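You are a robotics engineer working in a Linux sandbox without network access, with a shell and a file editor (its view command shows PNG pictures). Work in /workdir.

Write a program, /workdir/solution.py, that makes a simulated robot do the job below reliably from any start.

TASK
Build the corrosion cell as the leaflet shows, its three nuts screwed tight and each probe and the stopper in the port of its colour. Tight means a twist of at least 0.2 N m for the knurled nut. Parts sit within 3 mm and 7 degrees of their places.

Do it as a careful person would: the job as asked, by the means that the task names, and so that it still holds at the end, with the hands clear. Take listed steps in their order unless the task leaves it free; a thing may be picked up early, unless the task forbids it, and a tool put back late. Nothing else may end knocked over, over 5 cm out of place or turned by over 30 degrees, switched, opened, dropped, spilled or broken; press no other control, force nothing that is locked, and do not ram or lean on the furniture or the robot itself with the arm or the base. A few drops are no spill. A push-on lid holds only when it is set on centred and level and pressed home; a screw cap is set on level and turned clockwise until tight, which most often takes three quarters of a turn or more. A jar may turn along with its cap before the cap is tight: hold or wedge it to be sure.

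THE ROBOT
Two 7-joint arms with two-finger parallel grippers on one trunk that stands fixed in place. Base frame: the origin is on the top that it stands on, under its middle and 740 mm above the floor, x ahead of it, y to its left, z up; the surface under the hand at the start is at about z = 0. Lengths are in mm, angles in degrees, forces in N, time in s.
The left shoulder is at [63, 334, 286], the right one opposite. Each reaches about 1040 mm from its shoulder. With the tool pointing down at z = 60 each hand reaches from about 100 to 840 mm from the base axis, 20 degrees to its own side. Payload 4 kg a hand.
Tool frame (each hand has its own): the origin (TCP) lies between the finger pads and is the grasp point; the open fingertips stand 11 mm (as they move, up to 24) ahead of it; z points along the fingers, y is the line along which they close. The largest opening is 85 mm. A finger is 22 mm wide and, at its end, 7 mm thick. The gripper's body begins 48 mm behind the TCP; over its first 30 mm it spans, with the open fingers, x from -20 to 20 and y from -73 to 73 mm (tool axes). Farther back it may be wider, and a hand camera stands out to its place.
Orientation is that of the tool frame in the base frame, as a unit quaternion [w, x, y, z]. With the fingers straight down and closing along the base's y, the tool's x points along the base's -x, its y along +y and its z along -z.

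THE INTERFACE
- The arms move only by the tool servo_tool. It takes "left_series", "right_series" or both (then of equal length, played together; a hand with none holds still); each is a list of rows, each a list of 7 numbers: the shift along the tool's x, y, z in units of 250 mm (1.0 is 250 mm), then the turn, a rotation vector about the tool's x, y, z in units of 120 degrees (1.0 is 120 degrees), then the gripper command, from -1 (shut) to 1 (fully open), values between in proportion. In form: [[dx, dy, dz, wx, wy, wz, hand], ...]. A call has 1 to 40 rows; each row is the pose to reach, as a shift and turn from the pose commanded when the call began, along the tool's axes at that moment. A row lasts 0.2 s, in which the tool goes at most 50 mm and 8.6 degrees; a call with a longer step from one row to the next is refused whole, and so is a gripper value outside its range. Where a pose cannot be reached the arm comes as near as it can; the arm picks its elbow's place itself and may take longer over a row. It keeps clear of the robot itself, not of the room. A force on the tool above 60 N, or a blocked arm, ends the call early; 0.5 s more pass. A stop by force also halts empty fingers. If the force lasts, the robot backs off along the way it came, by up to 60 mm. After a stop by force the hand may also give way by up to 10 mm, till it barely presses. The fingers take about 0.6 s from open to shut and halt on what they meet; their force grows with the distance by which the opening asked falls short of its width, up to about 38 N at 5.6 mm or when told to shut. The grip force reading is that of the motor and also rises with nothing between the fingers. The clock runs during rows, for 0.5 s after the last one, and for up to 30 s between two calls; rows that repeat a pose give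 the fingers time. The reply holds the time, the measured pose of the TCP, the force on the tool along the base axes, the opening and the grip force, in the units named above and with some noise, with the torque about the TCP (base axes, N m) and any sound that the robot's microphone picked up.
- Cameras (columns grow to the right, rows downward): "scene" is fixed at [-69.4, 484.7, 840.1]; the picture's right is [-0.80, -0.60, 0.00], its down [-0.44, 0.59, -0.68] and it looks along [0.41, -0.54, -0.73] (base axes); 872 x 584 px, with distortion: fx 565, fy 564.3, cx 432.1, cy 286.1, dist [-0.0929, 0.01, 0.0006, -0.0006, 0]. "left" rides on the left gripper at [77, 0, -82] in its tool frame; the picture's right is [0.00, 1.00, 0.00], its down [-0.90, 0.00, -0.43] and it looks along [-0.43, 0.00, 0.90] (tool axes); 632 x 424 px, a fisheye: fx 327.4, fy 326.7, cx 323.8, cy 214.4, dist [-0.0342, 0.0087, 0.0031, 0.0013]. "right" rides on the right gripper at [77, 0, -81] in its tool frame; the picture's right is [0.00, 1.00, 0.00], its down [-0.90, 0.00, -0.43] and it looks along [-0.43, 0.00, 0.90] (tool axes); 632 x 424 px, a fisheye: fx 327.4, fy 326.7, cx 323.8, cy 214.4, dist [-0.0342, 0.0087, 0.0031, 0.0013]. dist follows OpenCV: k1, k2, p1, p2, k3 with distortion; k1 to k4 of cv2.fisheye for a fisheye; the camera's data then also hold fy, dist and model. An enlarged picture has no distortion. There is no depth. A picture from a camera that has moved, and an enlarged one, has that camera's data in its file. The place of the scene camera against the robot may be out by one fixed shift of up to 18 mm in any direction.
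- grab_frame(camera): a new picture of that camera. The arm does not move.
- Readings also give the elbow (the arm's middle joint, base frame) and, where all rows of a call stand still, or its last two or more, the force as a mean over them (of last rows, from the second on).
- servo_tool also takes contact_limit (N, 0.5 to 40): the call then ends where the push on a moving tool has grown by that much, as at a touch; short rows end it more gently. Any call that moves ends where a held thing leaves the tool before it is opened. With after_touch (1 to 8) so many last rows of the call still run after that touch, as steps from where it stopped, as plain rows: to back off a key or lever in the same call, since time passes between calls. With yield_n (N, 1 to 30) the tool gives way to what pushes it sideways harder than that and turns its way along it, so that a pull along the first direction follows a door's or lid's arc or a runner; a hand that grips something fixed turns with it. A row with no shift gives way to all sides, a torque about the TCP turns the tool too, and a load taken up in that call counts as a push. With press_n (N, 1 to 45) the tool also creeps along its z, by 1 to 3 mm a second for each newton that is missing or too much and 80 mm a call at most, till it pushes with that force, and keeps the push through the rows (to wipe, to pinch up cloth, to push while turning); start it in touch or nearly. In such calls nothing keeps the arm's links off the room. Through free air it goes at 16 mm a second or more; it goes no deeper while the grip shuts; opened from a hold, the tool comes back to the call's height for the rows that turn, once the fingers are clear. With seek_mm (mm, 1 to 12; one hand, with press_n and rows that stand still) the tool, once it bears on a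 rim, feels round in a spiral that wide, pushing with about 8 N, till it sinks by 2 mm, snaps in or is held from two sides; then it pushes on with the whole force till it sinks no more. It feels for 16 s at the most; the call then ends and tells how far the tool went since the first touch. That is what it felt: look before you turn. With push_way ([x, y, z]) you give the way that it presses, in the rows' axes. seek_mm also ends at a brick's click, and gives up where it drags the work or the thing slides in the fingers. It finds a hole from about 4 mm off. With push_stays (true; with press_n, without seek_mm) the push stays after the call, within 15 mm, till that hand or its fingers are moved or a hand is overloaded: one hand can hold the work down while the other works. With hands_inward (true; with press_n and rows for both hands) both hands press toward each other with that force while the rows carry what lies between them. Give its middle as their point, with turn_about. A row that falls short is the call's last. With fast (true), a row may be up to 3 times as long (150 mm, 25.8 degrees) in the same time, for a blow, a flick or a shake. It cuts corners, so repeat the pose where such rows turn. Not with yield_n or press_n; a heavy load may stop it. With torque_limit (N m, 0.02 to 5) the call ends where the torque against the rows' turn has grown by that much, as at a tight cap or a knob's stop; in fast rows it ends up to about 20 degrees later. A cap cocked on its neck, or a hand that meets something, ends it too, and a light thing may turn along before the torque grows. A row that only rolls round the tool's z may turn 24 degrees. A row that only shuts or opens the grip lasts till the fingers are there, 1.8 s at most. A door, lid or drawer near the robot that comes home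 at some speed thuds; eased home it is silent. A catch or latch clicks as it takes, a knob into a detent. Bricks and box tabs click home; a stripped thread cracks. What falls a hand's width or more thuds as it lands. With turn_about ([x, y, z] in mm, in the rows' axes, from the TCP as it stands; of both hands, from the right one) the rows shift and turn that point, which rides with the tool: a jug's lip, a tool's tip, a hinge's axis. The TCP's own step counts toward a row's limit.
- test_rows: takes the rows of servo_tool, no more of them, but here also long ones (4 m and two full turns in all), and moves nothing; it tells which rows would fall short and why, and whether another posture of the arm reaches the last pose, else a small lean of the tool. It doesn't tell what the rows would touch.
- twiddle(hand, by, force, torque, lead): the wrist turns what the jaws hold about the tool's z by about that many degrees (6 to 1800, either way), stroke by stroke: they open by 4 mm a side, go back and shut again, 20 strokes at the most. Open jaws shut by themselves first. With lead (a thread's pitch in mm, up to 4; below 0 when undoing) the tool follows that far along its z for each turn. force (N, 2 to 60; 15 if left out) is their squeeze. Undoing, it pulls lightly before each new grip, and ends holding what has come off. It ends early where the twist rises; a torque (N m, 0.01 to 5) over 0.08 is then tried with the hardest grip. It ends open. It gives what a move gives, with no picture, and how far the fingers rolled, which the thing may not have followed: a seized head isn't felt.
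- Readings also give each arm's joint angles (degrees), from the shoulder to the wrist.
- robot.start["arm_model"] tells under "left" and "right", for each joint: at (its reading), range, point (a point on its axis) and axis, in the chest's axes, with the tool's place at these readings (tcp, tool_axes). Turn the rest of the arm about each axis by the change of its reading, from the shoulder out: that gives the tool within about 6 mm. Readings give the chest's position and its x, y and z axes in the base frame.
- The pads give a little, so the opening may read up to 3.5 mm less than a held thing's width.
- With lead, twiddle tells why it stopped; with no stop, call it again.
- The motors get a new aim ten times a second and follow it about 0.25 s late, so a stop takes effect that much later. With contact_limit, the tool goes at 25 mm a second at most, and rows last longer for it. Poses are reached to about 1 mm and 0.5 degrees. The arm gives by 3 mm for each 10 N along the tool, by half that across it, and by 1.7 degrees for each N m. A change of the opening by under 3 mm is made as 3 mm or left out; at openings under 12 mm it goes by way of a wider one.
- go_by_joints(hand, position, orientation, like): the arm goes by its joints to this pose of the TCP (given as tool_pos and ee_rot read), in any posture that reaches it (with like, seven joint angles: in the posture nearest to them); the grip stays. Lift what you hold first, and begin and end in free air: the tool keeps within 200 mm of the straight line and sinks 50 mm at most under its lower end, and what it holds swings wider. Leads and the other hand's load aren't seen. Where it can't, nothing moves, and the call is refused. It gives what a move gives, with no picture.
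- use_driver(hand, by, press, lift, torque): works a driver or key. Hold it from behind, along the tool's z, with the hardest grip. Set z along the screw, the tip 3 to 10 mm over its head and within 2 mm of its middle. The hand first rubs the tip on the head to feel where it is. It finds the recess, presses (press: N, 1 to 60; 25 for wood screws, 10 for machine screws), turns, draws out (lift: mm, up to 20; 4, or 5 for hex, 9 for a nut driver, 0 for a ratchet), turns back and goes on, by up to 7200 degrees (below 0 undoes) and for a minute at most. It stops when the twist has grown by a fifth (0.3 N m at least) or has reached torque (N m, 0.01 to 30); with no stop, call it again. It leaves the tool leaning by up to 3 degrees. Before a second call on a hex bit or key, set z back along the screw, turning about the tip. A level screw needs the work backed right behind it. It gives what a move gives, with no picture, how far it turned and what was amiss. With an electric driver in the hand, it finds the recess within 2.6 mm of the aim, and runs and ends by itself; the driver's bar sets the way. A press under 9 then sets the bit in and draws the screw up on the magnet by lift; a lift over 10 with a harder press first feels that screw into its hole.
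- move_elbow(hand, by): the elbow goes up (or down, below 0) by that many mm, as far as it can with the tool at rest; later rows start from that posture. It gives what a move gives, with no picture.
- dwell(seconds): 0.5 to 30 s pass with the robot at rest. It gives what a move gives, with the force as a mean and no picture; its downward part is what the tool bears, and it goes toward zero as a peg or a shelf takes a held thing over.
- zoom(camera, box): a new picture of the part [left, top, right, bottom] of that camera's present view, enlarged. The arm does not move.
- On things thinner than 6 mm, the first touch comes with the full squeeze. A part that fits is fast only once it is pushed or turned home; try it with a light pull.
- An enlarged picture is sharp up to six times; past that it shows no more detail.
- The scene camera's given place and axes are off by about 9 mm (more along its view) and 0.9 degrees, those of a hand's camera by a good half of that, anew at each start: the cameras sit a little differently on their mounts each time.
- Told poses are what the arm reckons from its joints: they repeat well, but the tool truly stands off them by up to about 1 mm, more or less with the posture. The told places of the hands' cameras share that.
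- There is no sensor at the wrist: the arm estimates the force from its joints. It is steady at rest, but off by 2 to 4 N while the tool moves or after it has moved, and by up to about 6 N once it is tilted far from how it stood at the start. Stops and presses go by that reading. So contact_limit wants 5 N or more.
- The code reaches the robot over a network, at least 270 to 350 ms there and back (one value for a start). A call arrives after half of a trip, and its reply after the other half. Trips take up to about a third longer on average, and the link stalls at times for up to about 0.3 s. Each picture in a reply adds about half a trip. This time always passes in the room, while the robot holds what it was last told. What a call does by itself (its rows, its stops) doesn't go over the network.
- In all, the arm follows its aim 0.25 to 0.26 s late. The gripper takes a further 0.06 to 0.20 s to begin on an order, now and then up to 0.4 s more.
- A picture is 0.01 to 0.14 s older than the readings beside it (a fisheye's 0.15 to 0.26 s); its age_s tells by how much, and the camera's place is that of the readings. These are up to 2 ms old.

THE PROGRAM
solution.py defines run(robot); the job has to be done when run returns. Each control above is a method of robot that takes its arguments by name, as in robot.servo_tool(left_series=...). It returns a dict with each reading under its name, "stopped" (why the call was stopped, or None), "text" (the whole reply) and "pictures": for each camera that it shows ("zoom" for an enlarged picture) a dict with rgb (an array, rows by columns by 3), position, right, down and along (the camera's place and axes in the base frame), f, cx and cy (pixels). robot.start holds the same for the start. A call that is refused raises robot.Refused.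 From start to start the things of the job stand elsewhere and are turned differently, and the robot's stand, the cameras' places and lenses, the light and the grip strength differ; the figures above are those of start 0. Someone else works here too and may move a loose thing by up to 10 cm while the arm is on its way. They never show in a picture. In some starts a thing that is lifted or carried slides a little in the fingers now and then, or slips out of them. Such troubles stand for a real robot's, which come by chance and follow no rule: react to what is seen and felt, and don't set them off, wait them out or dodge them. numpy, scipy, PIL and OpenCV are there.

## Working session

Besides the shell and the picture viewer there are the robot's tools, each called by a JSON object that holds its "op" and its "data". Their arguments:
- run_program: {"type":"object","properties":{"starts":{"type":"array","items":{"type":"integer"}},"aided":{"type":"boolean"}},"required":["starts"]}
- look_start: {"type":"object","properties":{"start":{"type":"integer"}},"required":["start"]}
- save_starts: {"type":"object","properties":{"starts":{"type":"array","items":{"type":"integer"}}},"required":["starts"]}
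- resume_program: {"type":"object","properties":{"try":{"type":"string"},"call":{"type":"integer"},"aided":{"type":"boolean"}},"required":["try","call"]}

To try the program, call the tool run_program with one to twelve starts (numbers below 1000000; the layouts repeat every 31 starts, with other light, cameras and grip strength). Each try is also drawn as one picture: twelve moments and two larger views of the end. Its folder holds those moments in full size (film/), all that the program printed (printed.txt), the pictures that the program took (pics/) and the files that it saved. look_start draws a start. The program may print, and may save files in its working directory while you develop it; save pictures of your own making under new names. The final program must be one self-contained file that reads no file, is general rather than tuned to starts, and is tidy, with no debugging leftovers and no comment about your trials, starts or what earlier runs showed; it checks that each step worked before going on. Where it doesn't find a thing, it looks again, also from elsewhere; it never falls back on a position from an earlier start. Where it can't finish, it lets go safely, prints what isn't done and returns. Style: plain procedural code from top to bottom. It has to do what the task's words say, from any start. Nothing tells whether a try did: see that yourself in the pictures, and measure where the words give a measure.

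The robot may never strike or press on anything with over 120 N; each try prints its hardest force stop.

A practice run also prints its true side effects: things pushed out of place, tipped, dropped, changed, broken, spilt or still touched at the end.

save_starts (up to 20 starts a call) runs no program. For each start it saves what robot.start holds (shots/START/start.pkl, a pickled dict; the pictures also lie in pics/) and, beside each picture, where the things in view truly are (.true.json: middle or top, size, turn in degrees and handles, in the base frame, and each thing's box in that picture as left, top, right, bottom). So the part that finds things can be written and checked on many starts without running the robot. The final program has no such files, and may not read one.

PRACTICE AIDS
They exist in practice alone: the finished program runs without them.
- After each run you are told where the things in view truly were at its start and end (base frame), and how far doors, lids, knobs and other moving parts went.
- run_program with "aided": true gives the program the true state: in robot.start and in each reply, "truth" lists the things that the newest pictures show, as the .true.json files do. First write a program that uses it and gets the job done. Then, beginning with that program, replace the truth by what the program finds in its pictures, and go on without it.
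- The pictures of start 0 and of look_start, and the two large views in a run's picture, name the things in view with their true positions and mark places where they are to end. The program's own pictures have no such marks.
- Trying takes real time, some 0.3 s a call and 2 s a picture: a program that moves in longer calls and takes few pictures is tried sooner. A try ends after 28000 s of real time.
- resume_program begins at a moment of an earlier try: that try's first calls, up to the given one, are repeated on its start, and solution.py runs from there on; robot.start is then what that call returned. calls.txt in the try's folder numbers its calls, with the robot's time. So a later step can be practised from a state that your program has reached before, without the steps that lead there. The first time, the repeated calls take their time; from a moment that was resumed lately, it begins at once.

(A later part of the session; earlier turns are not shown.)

{"op": "run_program", "data": {"starts": [20,21,22,23,24,25,26,27,28,29,30]}}

```text
start 20: the program ran to its end; ended at 1717 s after 728 calls; force stops 0; side effects: none; picture: runs/054_start20/film.png
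truly, at the start (base frame, mm): cell base middle [229.0, 63.0, 61.0], turned -103.0 degrees; polished sample disc middle [152.0, 367.0, 7.0], turned 154.0 degrees; masking cap middle [223.0, 221.0, 6.0], turned 75.0 degrees; cell tube middle [347.0, 283.0, 40.0], turned 26.0 degrees; cell lid middle [534.0, 321.0, 15.0], turned -175.0 degrees; graphite electrode middle [329.0, -114.0, 84.0], turned -149.0 degrees; graphite electrode middle [335.0, -227.0, 84.0], turned -149.0 degrees; gas tube middle [309.0, -184.0, 82.0], turned -149.0 degrees; temperature probe middle [380.0, -200.0, 88.0], turned -149.0 degrees; port stopper middle [284.0, -141.0, 105.0], turned -149.0 degrees; reference electrode middle [354.0, -157.0, 72.0], turned -149.0 degrees; knurled nut middle [400.0, -2.0, 8.0], turned -108.0 degrees; knurled nut middle [148.0, -99.0, 8.0], turned 39.0 degrees; knurled nut middle [185.0, -199.0, 8.0], turned -171.0 degrees; electrode holder middle [332.0, -171.0, 50.0], turned -59.0 degrees; leaflet middle [603.0, -61.0, 133.0], turned -90.0 degrees
truly, at the end (base frame, mm): cell base middle [229.0, 63.0, 61.0], turned -103.0 degrees; masking cap middle [229.0, 62.0, 25.0], turned 45.0 degrees; cell tube middle [229.0, 62.0, 54.0], turned -54.0 degrees; cell lid middle [238.0, 61.0, 109.0], turned -103.0 degrees; graphite electrode middle [233.0, 27.0, 87.0], turned -110.0 degrees; graphite electrode middle [248.0, 94.0, 87.0], turned -69.0 degrees; gas tube middle [265.0, 54.0, 86.0], turned -100.0 degrees; temperature probe middle [206.0, 90.0, 91.0], turned -50.0 degrees; port stopper middle [196.0, 48.0, 109.0], turned 141.0 degrees; reference electrode middle [230.0, 62.0, 95.0], turned 170.0 degrees; knurled nut middle [221.0, 131.0, 112.0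], turned -99.0 degrees; knurled nut middle [296.0, 47.0, 112.0], turned 28.0 degrees; knurled nut middle [192.0, 5.0, 112.0], turned 134.0 degrees; steel coupon middle [309.0, -665.0, 116.0], turned -89.0 degrees; steel coupon middle [370.0, -664.0, 116.0], turned -91.0 degrees; steel coupon middle [249.0, -664.0, 116.0], turned -89.0 degrees

start 21: the program ran to its end; ended at 1630 s after 692 calls; force stops 0; side effects: none; picture: runs/054_start21/film.png
truly, at the start (base frame, mm): cell base middle [186.0, -111.0, 61.0], turned 179.0 degrees; polished sample disc middle [295.0, 81.0, 7.0], turned -118.0 degrees; masking cap middle [272.0, 291.0, 6.0], turned 124.0 degrees; cell tube middle [154.0, 133.0, 40.0], turned -36.0 degrees; cell lid middle [476.0, 298.0, 15.0], turned -16.0 degrees; graphite electrode middle [414.0, -229.0, 84.0], turned -173.0 degrees; graphite electrode middle [375.0, -335.0, 84.0], turned -173.0 degrees; gas tube middle [369.0, -285.0, 82.0], turned -173.0 degrees; temperature probe middle [427.0, -328.0, 88.0], turned -173.0 degrees; port stopper middle [363.0, -236.0, 105.0], turned -173.0 degrees; reference electrode middle [421.0, -279.0, 72.0], turned -173.0 degrees; knurled nut middle [312.0, -427.0, 8.0], turned 51.0 degrees; knurled nut middle [446.0, -34.0, 8.0], turned -154.0 degrees; knurled nut middle [339.0, -26.0, 8.0], turned -61.0 degrees; leaflet middle [595.0, -105.0, 133.0], turned -88.0 degrees; electrode holder middle [395.0, -282.0, 50.0], turned -83.0 degrees
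truly, at the end (base frame, mm): cell base middle [186.0, -111.0, 61.0], turned 179.0 degrees; polished sample disc middle [186.0, -111.0, 21.0], turned -99.0 degrees; masking cap middle [186.0, -111.0, 25.0], turned 24.0 degrees; cell tube middle [187.0, -112.0, 54.0], turned 53.0 degrees; cell lid middle [186.0, -120.0, 109.0], turned 179.0 degrees; graphite electrode middle [152.0, -122.0, 87.0], turned 177.0 degrees; graphite electrode middle [221.0, -123.0, 87.0], turned -133.0 degrees; gas tube middle [186.0, -147.0, 86.0], turned -103.0 degrees; temperature probe middle [208.0, -82.0, 91.0], turned -133.0 degrees; port stopper middle [165.0, -81.0, 109.0], turned -103.0 degrees; reference electrode middle [186.0, -111.0, 95.0], turned -164.0 degrees; knurled nut middle [122.0, -87.0, 112.0], turned 85.0 degrees; knurled nut middle [251.0, -88.0, 112.0], turned 164.0 degrees; knurled nut middle [185.0, -180.0, 112.0], turned -177.0 degrees; steel coupon middle [309.0, -765.0, 116.0], turned -89.0 degrees; steel coupon middle [370.0, -764.0, 116.0], turned -91.0 degrees

start 22: the program ran to its end; ended at 304 s after 113 calls; force stops 0; side effects: none; picture: runs/054_start22/film.png
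truly, at the start (base frame, mm): cell base middle [525.0, -133.0, 61.0], turned 77.0 degrees; polished sample disc middle [267.0, -65.0, 7.0], turned -124.0 degrees; masking cap middle [197.0, 117.0, 6.0], turned 76.0 degrees; cell tube middle [358.0, 62.0, 40.0], turned -40.0 degrees; cell lid middle [276.0, 260.0, 15.0], turned 13.0 degrees; graphite electrode middle [655.0, 71.0, 84.0], turned -88.0 degrees; graphite electrode middle [757.0, 22.0, 84.0], turned -88.0 degrees; gas tube middle [707.0, 20.0, 82.0], turned -88.0 degrees; temperature probe middle [755.0, 74.0, 88.0], turned -88.0 degrees; port stopper middle [657.0, 19.0, 105.0], turned -88.0 degrees; reference electrode middle [705.0, 72.0, 72.0], turned -88.0 degrees; knurled nut middle [751.0, 151.0, 8.0], turned 150.0 degrees; knurled nut middle [564.0, 80.0, 8.0], turned -64.0 degrees; knurled nut middle [697.0, -180.0, 8.0], turned -159.0 degrees; leaflet middle [637.0, 302.0, 133.0], turned 0.0 degrees; electrode holder middle [706.0, 46.0, 50.0], turned 2.0 degrees
truly, at the end (base frame, mm): cell base middle [525.0, -133.0, 61.0], turned 77.0 degrees; polished sample disc middle [267.0, -65.0, 7.0], turned -124.0 degrees; masking cap middle [197.0, 117.0, 6.0], turned 76.0 degrees; cell tube middle [358.0, 62.0, 40.0], turned -40.0 degrees; cell lid middle [276.0, 260.0, 15.0], turned 13.0 degrees; graphite electrode middle [655.0, 71.0, 84.0], turned -88.0 degrees; graphite electrode middle [757.0, 22.0, 84.0], turned -88.0 degrees; gas tube middle [707.0, 20.0, 82.0], turned -88.0 degrees; temperature probe middle [755.0, 74.0, 88.0], turned -88.0 degrees; port stopper middle [657.0, 19.0, 105.0], turned -88.0 degrees; reference electrode middle [705.0, 72.0, 72.0], turned -88.0 degrees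; knurled nut middle [751.0, 151.0, 8.0], turned 150.0 degrees; knurled nut middle [564.0, 80.0, 8.0], turned -64.0 degrees; knurled nut middle [697.0, -180.0, 8.0], turned -159.0 degrees
Stopped: not found: leaflet, second graphite electrode, temperature probe. Not done: disc, cap, tube, lid, nuts, reference electrode, first graphite electrode, second graphite electrode, port stopper, temperature probe, gas tube.

start 23: the program ran to its end; ended at 293 s after 113 calls; force stops 0; side effects: none; picture: runs/054_start23/film.png
truly, at the start (base frame, mm): cell base middle [270.0, 52.0, 61.0], turned -96.0 degrees; polished sample disc middle [157.0, 431.0, 7.0], turned 45.0 degrees; masking cap middle [246.0, 436.0, 6.0], turned -157.0 degrees; cell tube middle [40.0, 164.0, 40.0], turned 83.0 degrees; cell lid middle [431.0, 244.0, 15.0], turned 176.0 degrees; graphite electrode middle [210.0, -184.0, 84.0], turned -152.0 degrees; graphite electrode middle [211.0, -297.0, 84.0], turned -152.0 degrees; gas tube middle [188.0, -253.0, 82.0], turned -152.0 degrees; temperature probe middle [257.0, -272.0, 88.0], turned -152.0 degrees; port stopper middle [164.0, -209.0, 105.0], turned -152.0 degrees; reference electrode middle [234.0, -228.0, 72.0], turned -152.0 degrees; knurled nut middle [380.0, -204.0, 8.0], turned -132.0 degrees; knurled nut middle [335.0, -99.0, 8.0], turned 151.0 degrees; knurled nut middle [79.0, 18.0, 8.0], turned -83.0 degrees; leaflet middle [541.0, -95.0, 133.0], turned -90.0 degrees; electrode holder middle [211.0, -241.0, 50.0], turned -62.0 degrees
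truly, at the end (base frame, mm): cell base middle [270.0, 52.0, 61.0], turned -96.0 degrees; polished sample disc middle [157.0, 431.0, 7.0], turned 45.0 degrees; masking cap middle [246.0, 436.0, 6.0], turned -157.0 degrees; cell tube middle [40.0, 164.0, 40.0], turned 83.0 degrees; cell lid middle [431.0, 244.0, 15.0], turned 176.0 degrees; graphite electrode middle [210.0, -184.0, 84.0], turned -152.0 degrees; graphite electrode middle [211.0, -297.0, 84.0], turned -152.0 degrees; gas tube middle [188.0, -253.0, 82.0], turned -152.0 degrees; temperature probe middle [257.0, -272.0, 88.0], turned -152.0 degrees; port stopper middle [164.0, -209.0, 105.0], turned -152.0 degrees; reference electrode middle [234.0, -228.0, 72.0], turned -152.0 degrees; knurled nut middle [380.0, -204.0, 8.0], turned -132.0 degrees; knurled nut middle [335.0, -99.0, 8.0], turned 151.0 degrees; knurled nut middle [79.0, 18.0, 8.0], turned -83.0 degrees; steel coupon middle [320.0, -714.0, 116.0], turned -91.0 degrees; steel coupon middle [259.0, -715.0, 116.0], turned -89.0 degrees
Stopped: not found: third nut. Not done: disc, cap, tube, lid, nuts, reference electrode, first graphite electrode, second graphite electrode, port stopper, temperature probe, gas tube.

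start 24: the program ran to its end; ended at 1822 s after 777 calls; force stops 0; side effects: none; picture: runs/054_start24/film.png
truly, at the start (base frame, mm): cell base middle [229.0, 24.0, 61.0], turned -61.0 degrees; polished sample disc middle [5.0, 221.0, 7.0], turned 99.0 degrees; masking cap middle [236.0, 412.0, 6.0], turned 45.0 degrees; cell tube middle [236.0, 266.0, 40.0], turned -62.0 degrees; cell lid middle [411.0, 306.0, 15.0], turned -92.0 degrees; graphite electrode middle [333.0, -172.0, 84.0], turned -172.0 degrees; graphite electrode middle [296.0, -278.0, 84.0], turned -172.0 degrees; gas tube middle [289.0, -229.0, 82.0], turned -172.0 degrees; temperature probe middle [348.0, -271.0, 88.0], turned -172.0 degrees; port stopper middle [281.0, -179.0, 105.0], turned -172.0 degrees; reference electrode middle [340.0, -221.0, 72.0], turned -172.0 degrees; knurled nut middle [72.0, -66.0, 8.0], turned 149.0 degrees; knurled nut middle [107.0, -188.0, 8.0], turned 173.0 degrees; knurled nut middle [382.0, -25.0, 8.0], turned 62.0 degrees; leaflet middle [538.0, -72.0, 133.0], turned -93.0 degrees; electrode holder middle [315.0, -225.0, 50.0], turned -82.0 degrees
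truly, at the end (base frame, mm): cell base middle [230.0, 24.0, 61.0], turned -61.0 degrees; masking cap middle [229.0, 24.0, 25.0], turned -5.0 degrees; cell tube middle [230.0, 25.0, 54.0], turned -71.0 degrees; cell lid middle [237.0, 28.0, 109.0], turned -61.0 degrees; graphite electrode middle [256.0, 0.0, 87.0], turned -62.0 degrees; graphite electrode middle [223.0, 60.0, 87.0], turned -102.0 degrees; gas tube middle [261.0, 41.0, 86.0], turned -72.0 degrees; temperature probe middle [193.0, 29.0, 91.0], turned -12.0 degrees; port stopper middle [214.0, -8.0, 109.0], turned 169.0 degrees; reference electrode middle [230.0, 25.0, 95.0], turned -162.0 degrees; knurled nut middle [240.0, -44.0, 112.0], turned 129.0 degrees; knurled nut middle [178.0, 70.0, 112.0], turned 31.0 degrees; knurled nut middle [290.0, 57.0, 112.0], turned 14.0 degrees; steel coupon middle [320.0, -714.0, 116.0], turned -91.0 degrees; steel coupon middle [259.0, -715.0, 116.0], turned -89.0 degrees; steel coupon middle [199.0, -714.0, 116.0], turned -89.0 degrees

start 25: the program ran to its end; ended at 2243 s after 956 calls; force stops 0; side effects: none; picture: runs/054_start25/film.png
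truly, at the start (base frame, mm): cell base middle [345.0, -38.0, 61.0], turned -10.0 degrees; polished sample disc middle [311.0, 143.0, 7.0], turned -162.0 degrees; masking cap middle [311.0, 404.0, 6.0], turned -144.0 degrees; cell tube middle [164.0, 197.0, 40.0], turned -112.0 degrees; cell lid middle [504.0, 303.0, 15.0], turned 51.0 degrees; graphite electrode middle [376.0, -189.0, 84.0], turned -179.0 degrees; graphite electrode middle [326.0, -290.0, 84.0], turned -179.0 degrees; gas tube middle [325.0, -240.0, 82.0], turned -179.0 degrees; temperature probe middle [378.0, -289.0, 88.0], turned -179.0 degrees; port stopper middle [324.0, -190.0, 105.0], turned -179.0 degrees; reference electrode middle [377.0, -239.0, 72.0], turned -179.0 degrees; knurled nut middle [115.0, -15.0, 8.0], turned -145.0 degrees; knurled nut middle [322.0, -387.0, 8.0], turned -162.0 degrees; knurled nut middle [181.0, -169.0, 8.0], turned -147.0 degrees; leaflet middle [575.0, -93.0, 133.0], turned -88.0 degrees; electrode holder middle [351.0, -240.0, 50.0], turned -89.0 degrees
truly, at the end (base frame, mm): cell base middle [345.0, -38.0, 61.0], turned -10.0 degrees; masking cap middle [345.0, -38.0, 25.0], turned -143.0 degrees; cell tube middle [345.0, -38.0, 54.0], turned -173.0 degrees; cell lid middle [346.0, -30.0, 109.0], turned -10.0 degrees; graphite electrode middle [313.0, -21.0, 87.0], turned 156.0 degrees; graphite electrode middle [380.0, -33.0, 87.0], turned 124.0 degrees; gas tube middle [351.0, -2.0, 86.0], turned -119.0 degrees; temperature probe middle [318.0, -63.0, 91.0], turned -105.0 degrees; port stopper middle [361.0, -71.0, 109.0], turned -129.0 degrees; reference electrode middle [345.0, -38.0, 95.0], turned -177.0 degrees; knurled nut middle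 [404.0, -72.0, 112.0], turned 144.0 degrees; knurled nut middle [277.0, -50.0, 112.0], turned -89.0 degrees; knurled nut middle [357.0, 30.0, 112.0], turned 177.0 degrees; steel coupon middle [309.0, -765.0, 116.0], turned -89.0 degrees; steel coupon middle [370.0, -764.0, 116.0], turned -91.0 degrees; steel coupon middle [249.0, -764.0, 116.0], turned -89.0 degrees

start 26: the program ran to its end; ended at 1657 s after 695 calls; force stops 0; side effects: none; picture: runs/054_start26/film.png
truly, at the start (base frame, mm): cell base middle [241.0, 55.0, 61.0], turned 90.0 degrees; polished sample disc middle [321.0, 359.0, 7.0], turned -74.0 degrees; masking cap middle [302.0, 447.0, 6.0], turned -99.0 degrees; cell tube middle [199.0, 316.0, 40.0], turned 35.0 degrees; cell lid middle [473.0, 377.0, 15.0], turned -145.0 degrees; graphite electrode middle [444.0, -61.0, 84.0], turned -179.0 degrees; graphite electrode middle [395.0, -162.0, 84.0], turned -179.0 degrees; gas tube middle [393.0, -112.0, 82.0], turned -179.0 degrees; temperature probe middle [447.0, -161.0, 88.0], turned -179.0 degrees; port stopper middle [392.0, -62.0, 105.0], turned -179.0 degrees; reference electrode middle [445.0, -111.0, 72.0], turned -179.0 degrees; knurled nut middle [148.0, -167.0, 8.0], turned 1.0 degrees; knurled nut middle [207.0, -258.0, 8.0], turned -121.0 degrees; knurled nut middle [400.0, 71.0, 8.0], turned -156.0 degrees; electrode holder middle [419.0, -112.0, 50.0], turned -89.0 degrees; leaflet middle [590.0, 10.0, 133.0], turned -90.0 degrees
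truly, at the end (base frame, mm): cell base middle [241.0, 55.0, 61.0], turned 90.0 degrees; masking cap middle [241.0, 55.0, 25.0], turned 111.0 degrees; cell tube middle [241.0, 55.0, 54.0], turned 94.0 degrees; cell lid middle [233.0, 55.0, 109.0], turned 90.0 degrees; graphite electrode middle [231.0, 21.0, 87.0], turned -99.0 degrees; graphite electrode middle [230.0, 90.0, 87.0], turned -138.0 degrees; gas tube middle [205.0, 55.0, 86.0], turned -129.0 degrees; temperature probe middle [270.0, 34.0, 91.0], turned -47.0 degrees; port stopper middle [270.0, 77.0, 109.0], turned 162.0 degrees; reference electrode middle [242.0, 55.0, 95.0], turned -167.0 degrees; knurled nut middle [264.0, -10.0, 112.0], turned -45.0 degrees; knurled nut middle [264.0, 120.0, 112.0], turned -178.0 degrees; knurled nut middle [172.0, 55.0, 112.0], turned -174.0 degrees; steel coupon middle [309.0, -665.0, 116.0], turned -89.0 degrees; steel coupon middle [370.0, -664.0, 116.0], turned -91.0 degrees; steel coupon middle [249.0, -664.0, 116.0], turned -89.0 degrees

start 27: the program ran to its end; ended at 1856 s after 797 calls; force stops 0; side effects: none; picture: runs/054_start27/film.png
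truly, at the start (base frame, mm): cell base middle [264.0, 98.0, 61.0], turned -16.0 degrees; polished sample disc middle [160.0, 527.0, 7.0], turned 113.0 degrees; masking cap middle [170.0, 357.0, 6.0], turned 140.0 degrees; cell tube middle [51.0, 171.0, 40.0], turned 40.0 degrees; cell lid middle [394.0, 370.0, 15.0], turned -146.0 degrees; graphite electrode middle [330.0, -88.0, 84.0], turned 165.0 degrees; graphite electrode middle [253.0, -171.0, 84.0], turned 165.0 degrees; gas tube middle [267.0, -123.0, 82.0], turned 165.0 degrees; temperature probe middle [304.0, -185.0, 88.0], turned 165.0 degrees; port stopper middle [280.0, -75.0, 105.0], turned 165.0 degrees; reference electrode middle [317.0, -137.0, 72.0], turned 165.0 degrees; knurled nut middle [58.0, -242.0, 8.0], turned 19.0 degrees; knurled nut middle [77.0, 46.0, 8.0], turned -177.0 degrees; knurled nut middle [121.0, -78.0, 8.0], turned 9.0 degrees; leaflet middle [504.0, -25.0, 133.0], turned -90.0 degrees; electrode holder middle [292.0, -130.0, 50.0], turned -105.0 degrees
truly, at the end (base frame, mm): cell base middle [264.0, 98.0, 61.0], turned -16.0 degrees; polished sample disc middle [264.0, 98.0, 21.0], turned 142.0 degrees; masking cap middle [264.0, 98.0, 25.0], turned -170.0 degrees; cell tube middle [265.0, 99.0, 54.0], turned 111.0 degrees; cell lid middle [267.0, 107.0, 109.0], turned -16.0 degrees; graphite electrode middle [301.0, 100.0, 87.0], turned 164.0 degrees; graphite electrode middle [234.0, 118.0, 87.0], turned -155.0 degrees; gas tube middle [274.0, 133.0, 86.0], turned -165.0 degrees; temperature probe middle [236.0, 76.0, 91.0], turned -126.0 degrees; port stopper middle [277.0, 64.0, 109.0], turned -146.0 degrees; reference electrode middle [265.0, 99.0, 95.0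], turned -166.0 degrees; knurled nut middle [195.0, 93.0, 112.0], turned -135.0 degrees; knurled nut middle [320.0, 58.0, 112.0], turned 28.0 degrees; knurled nut middle [283.0, 164.0, 112.0], turned -4.0 degrees; steel coupon middle [270.0, -664.0, 116.0], turned -91.0 degrees; steel coupon middle [209.0, -665.0, 116.0], turned -89.0 degrees

start 28: the program ran to its end; ended at 2577 s after 1035 calls; force stops 0; side effects: none; picture: runs/054_start28/film.png
truly, at the start (base frame, mm): cell base middle [186.0, 5.0, 61.0], turned 172.0 degrees; polished sample disc middle [239.0, 328.0, 7.0], turned -95.0 degrees; masking cap middle [162.0, 367.0, 6.0], turned 13.0 degrees; cell tube middle [156.0, 197.0, 40.0], turned 3.0 degrees; cell lid middle [474.0, 233.0, 15.0], turned 162.0 degrees; graphite electrode middle [234.0, -202.0, 84.0], turned -166.0 degrees; graphite electrode middle [209.0, -312.0, 84.0], turned -166.0 degrees; gas tube middle [196.0, -264.0, 82.0], turned -166.0 degrees; temperature probe middle [259.0, -299.0, 88.0], turned -166.0 degrees; port stopper middle [184.0, -215.0, 105.0], turned -166.0 degrees; reference electrode middle [247.0, -251.0, 72.0], turned -166.0 degrees; knurled nut middle [323.0, -75.0, 8.0], turned 178.0 degrees; knurled nut middle [357.0, 15.0, 8.0], turned 115.0 degrees; knurled nut middle [345.0, -240.0, 8.0], turned -70.0 degrees; electrode holder middle [222.0, -257.0, 50.0], turned -76.0 degrees; leaflet middle [569.0, -193.0, 133.0], turned -86.0 degrees
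truly, at the end (base frame, mm): cell base middle [186.0, 5.0, 61.0], turned 172.0 degrees; masking cap middle [186.0, 6.0, 25.0], turned -117.0 degrees; cell tube middle [187.0, 6.0, 54.0], turned -17.0 degrees; cell lid middle [186.0, -3.0, 109.0], turned 171.0 degrees; graphite electrode middle [151.0, -1.0, 87.0], turned -35.0 degrees; graphite electrode middle [219.0, -11.0, 87.0], turned -146.0 degrees; gas tube middle [181.0, -31.0, 86.0], turned 125.0 degrees; temperature probe middle [212.0, 31.0, 91.0], turned 154.0 degrees; port stopper middle [170.0, 37.0, 109.0], turned -136.0 degrees; reference electrode middle [187.0, 5.0, 95.0], turned 154.0 degrees; knurled nut middle [254.0, 19.0, 112.0], turned 102.0 degrees; knurled nut middle [176.0, -63.0, 112.0], turned 102.0 degrees; knurled nut middle [126.0, 38.0, 112.0], turned 43.0 degrees; steel coupon middle [309.0, -765.0, 116.0], turned -89.0 degrees; steel coupon middle [370.0, -764.0, 116.0], turned -91.0 degrees; steel coupon middle [249.0, -764.0, 116.0], turned -89.0 degrees

start 29: the program ran to its end; ended at 1693 s after 700 calls; force stops 0; side effects: none; picture: runs/054_start29/film.png
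truly, at the start (base frame, mm): cell base middle [172.0, -57.0, 61.0], turned 103.0 degrees; polished sample disc middle [211.0, 349.0, 7.0], turned -92.0 degrees; masking cap middle [338.0, 416.0, 6.0], turned 135.0 degrees; cell tube middle [155.0, 161.0, 40.0], turned -173.0 degrees; cell lid middle [526.0, 272.0, 15.0], turned -17.0 degrees; graphite electrode middle [399.0, -144.0, 84.0], turned 171.0 degrees; graphite electrode middle [332.0, -234.0, 84.0], turned 171.0 degrees; gas tube middle [339.0, -185.0, 82.0], turned 171.0 degrees; temperature probe middle [383.0, -242.0, 88.0], turned 171.0 degrees; port stopper middle [347.0, -136.0, 105.0], turned 171.0 degrees; reference electrode middle [391.0, -193.0, 72.0], turned 171.0 degrees; knurled nut middle [411.0, -325.0, 8.0], turned -76.0 degrees; knurled nut middle [353.0, 71.0, 8.0], turned -138.0 degrees; knurled nut middle [223.0, -345.0, 8.0], turned 111.0 degrees; leaflet middle [607.0, -130.0, 133.0], turned -91.0 degrees; electrode holder middle [365.0, -189.0, 50.0], turned -99.0 degrees
truly, at the end (base frame, mm): cell base middle [172.0, -57.0, 61.0], turned 103.0 degrees; masking cap middle [172.0, -57.0, 25.0], turned 5.0 degrees; cell tube middle [173.0, -57.0, 54.0], turned -142.0 degrees; cell lid middle [164.0, -58.0, 109.0], turned 103.0 degrees; graphite electrode middle [169.0, -93.0, 87.0], turned 101.0 degrees; graphite electrode middle [154.0, -25.0, 87.0], turned -129.0 degrees; gas tube middle [138.0, -65.0, 86.0], turned 150.0 degrees; temperature probe middle [206.0, -71.0, 91.0], turned -29.0 degrees; port stopper middle [196.0, -29.0, 109.0], turned 171.0 degrees; reference electrode middle [173.0, -56.0, 95.0], turned -159.0 degrees; knurled nut middle [210.0, -115.0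, 112.0], turned -24.0 degrees; knurled nut middle [105.0, -72.0, 112.0], turned 140.0 degrees; knurled nut middle [181.0, 11.0, 112.0], turned 54.0 degrees; steel coupon middle [308.0, -765.0, 116.0], turned -89.0 degrees; steel coupon middle [370.0, -764.0, 116.0], turned -91.0 degrees; steel coupon middle [249.0, -764.0, 116.0], turned -89.0 degrees

start 30: the program ran to its end; ended at 304 s after 113 calls; force stops 0; side effects: none; picture: runs/054_start30/film.png
truly, at the start (base frame, mm): cell base middle [462.0, -146.0, 61.0], turned 45.0 degrees; polished sample disc middle [35.0, 121.0, 7.0], turned -48.0 degrees; masking cap middle [246.0, -19.0, 6.0], turned -22.0 degrees; cell tube middle [184.0, -158.0, 40.0], turned -121.0 degrees; cell lid middle [176.0, 169.0, 15.0], turned -12.0 degrees; graphite electrode middle [581.0, 82.0, 84.0], turned -88.0 degrees; graphite electrode middle [682.0, 33.0, 84.0], turned -88.0 degrees; gas tube middle [632.0, 31.0, 82.0], turned -88.0 degrees; temperature probe middle [681.0, 85.0, 88.0], turned -88.0 degrees; port stopper middle [582.0, 30.0, 105.0], turned -88.0 degrees; reference electrode middle [631.0, 83.0, 72.0], turned -88.0 degrees; knurled nut middle [725.0, 159.0, 8.0], turned 128.0 degrees; knurled nut middle [639.0, -147.0, 8.0], turned -108.0 degrees; knurled nut middle [560.0, 145.0, 8.0], turned 102.0 degrees; leaflet middle [524.0, 303.0, 133.0], turned 2.0 degrees; electrode holder middle [632.0, 57.0, 50.0], turned 2.0 degrees
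truly, at the end (base frame, mm): cell base middle [462.0, -146.0, 61.0], turned 45.0 degrees; polished sample disc middle [35.0, 121.0, 7.0], turned -48.0 degrees; masking cap middle [246.0, -19.0, 6.0], turned -22.0 degrees; cell tube middle [184.0, -158.0, 40.0], turned -121.0 degrees; cell lid middle [176.0, 169.0, 15.0], turned -12.0 degrees; graphite electrode middle [581.0, 82.0, 84.0], turned -88.0 degrees; graphite electrode middle [682.0, 33.0, 84.0], turned -88.0 degrees; gas tube middle [632.0, 31.0, 82.0], turned -88.0 degrees; temperature probe middle [681.0, 85.0, 88.0], turned -88.0 degrees; port stopper middle [582.0, 30.0, 105.0], turned -88.0 degrees; reference electrode middle [631.0, 83.0, 72.0], turned -88.0 degrees; knurled nut middle [725.0, 159.0, 8.0], turned 128.0 degrees; knurled nut middle [639.0, -147.0, 8.0], turned -108.0 degrees; knurled nut middle [560.0, 145.0, 8.0], turned 102.0 degrees
Stopped: not found: leaflet. Not done: disc, cap, tube, lid, nuts, reference electrode, first graphite electrode, second graphite electrode, port stopper, temperature probe, gas tube.
```

```bash
cd /workdir; ls runs/054_start22 runs/054_start22/pics | head -70
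```

```text
runs/054_start22:
calls.txt
film
film.png
pics
printed.txt
solution.py

runs/054_start22/pics:
000_left.json
000_left.png
000_right.json
000_right.png
000_scene.json
000_scene.png
008_left.json
008_left.png
012_left.json
012_left.png
015_left.json
015_left.png
021_right.json
021_right.png
025_right.json
025_right.png
028_right.json
028_right.png
032_right.json
032_right.png
036_right.json
036_right.png
040_right.json
040_right.png
044_right.json
044_right.png
048_right.json
048_right.png
052_right.json
052_right.png
056_right.json
056_right.png
060_right.json
060_right.png
067_left.json
067_left.png
071_left.json
071_left.png
075_left.json
075_left.png
078_left.json
078_left.png
082_left.json
082_left.png
086_left.json
086_left.png
089_left.json
089_left.png
093_left.json
093_left.png
099_left.json
099_left.png
102_left.json
102_left.png
106_left.json
106_left.png
111_right.json
111_right.png
114_right.json
114_right.png
117_right.json
```

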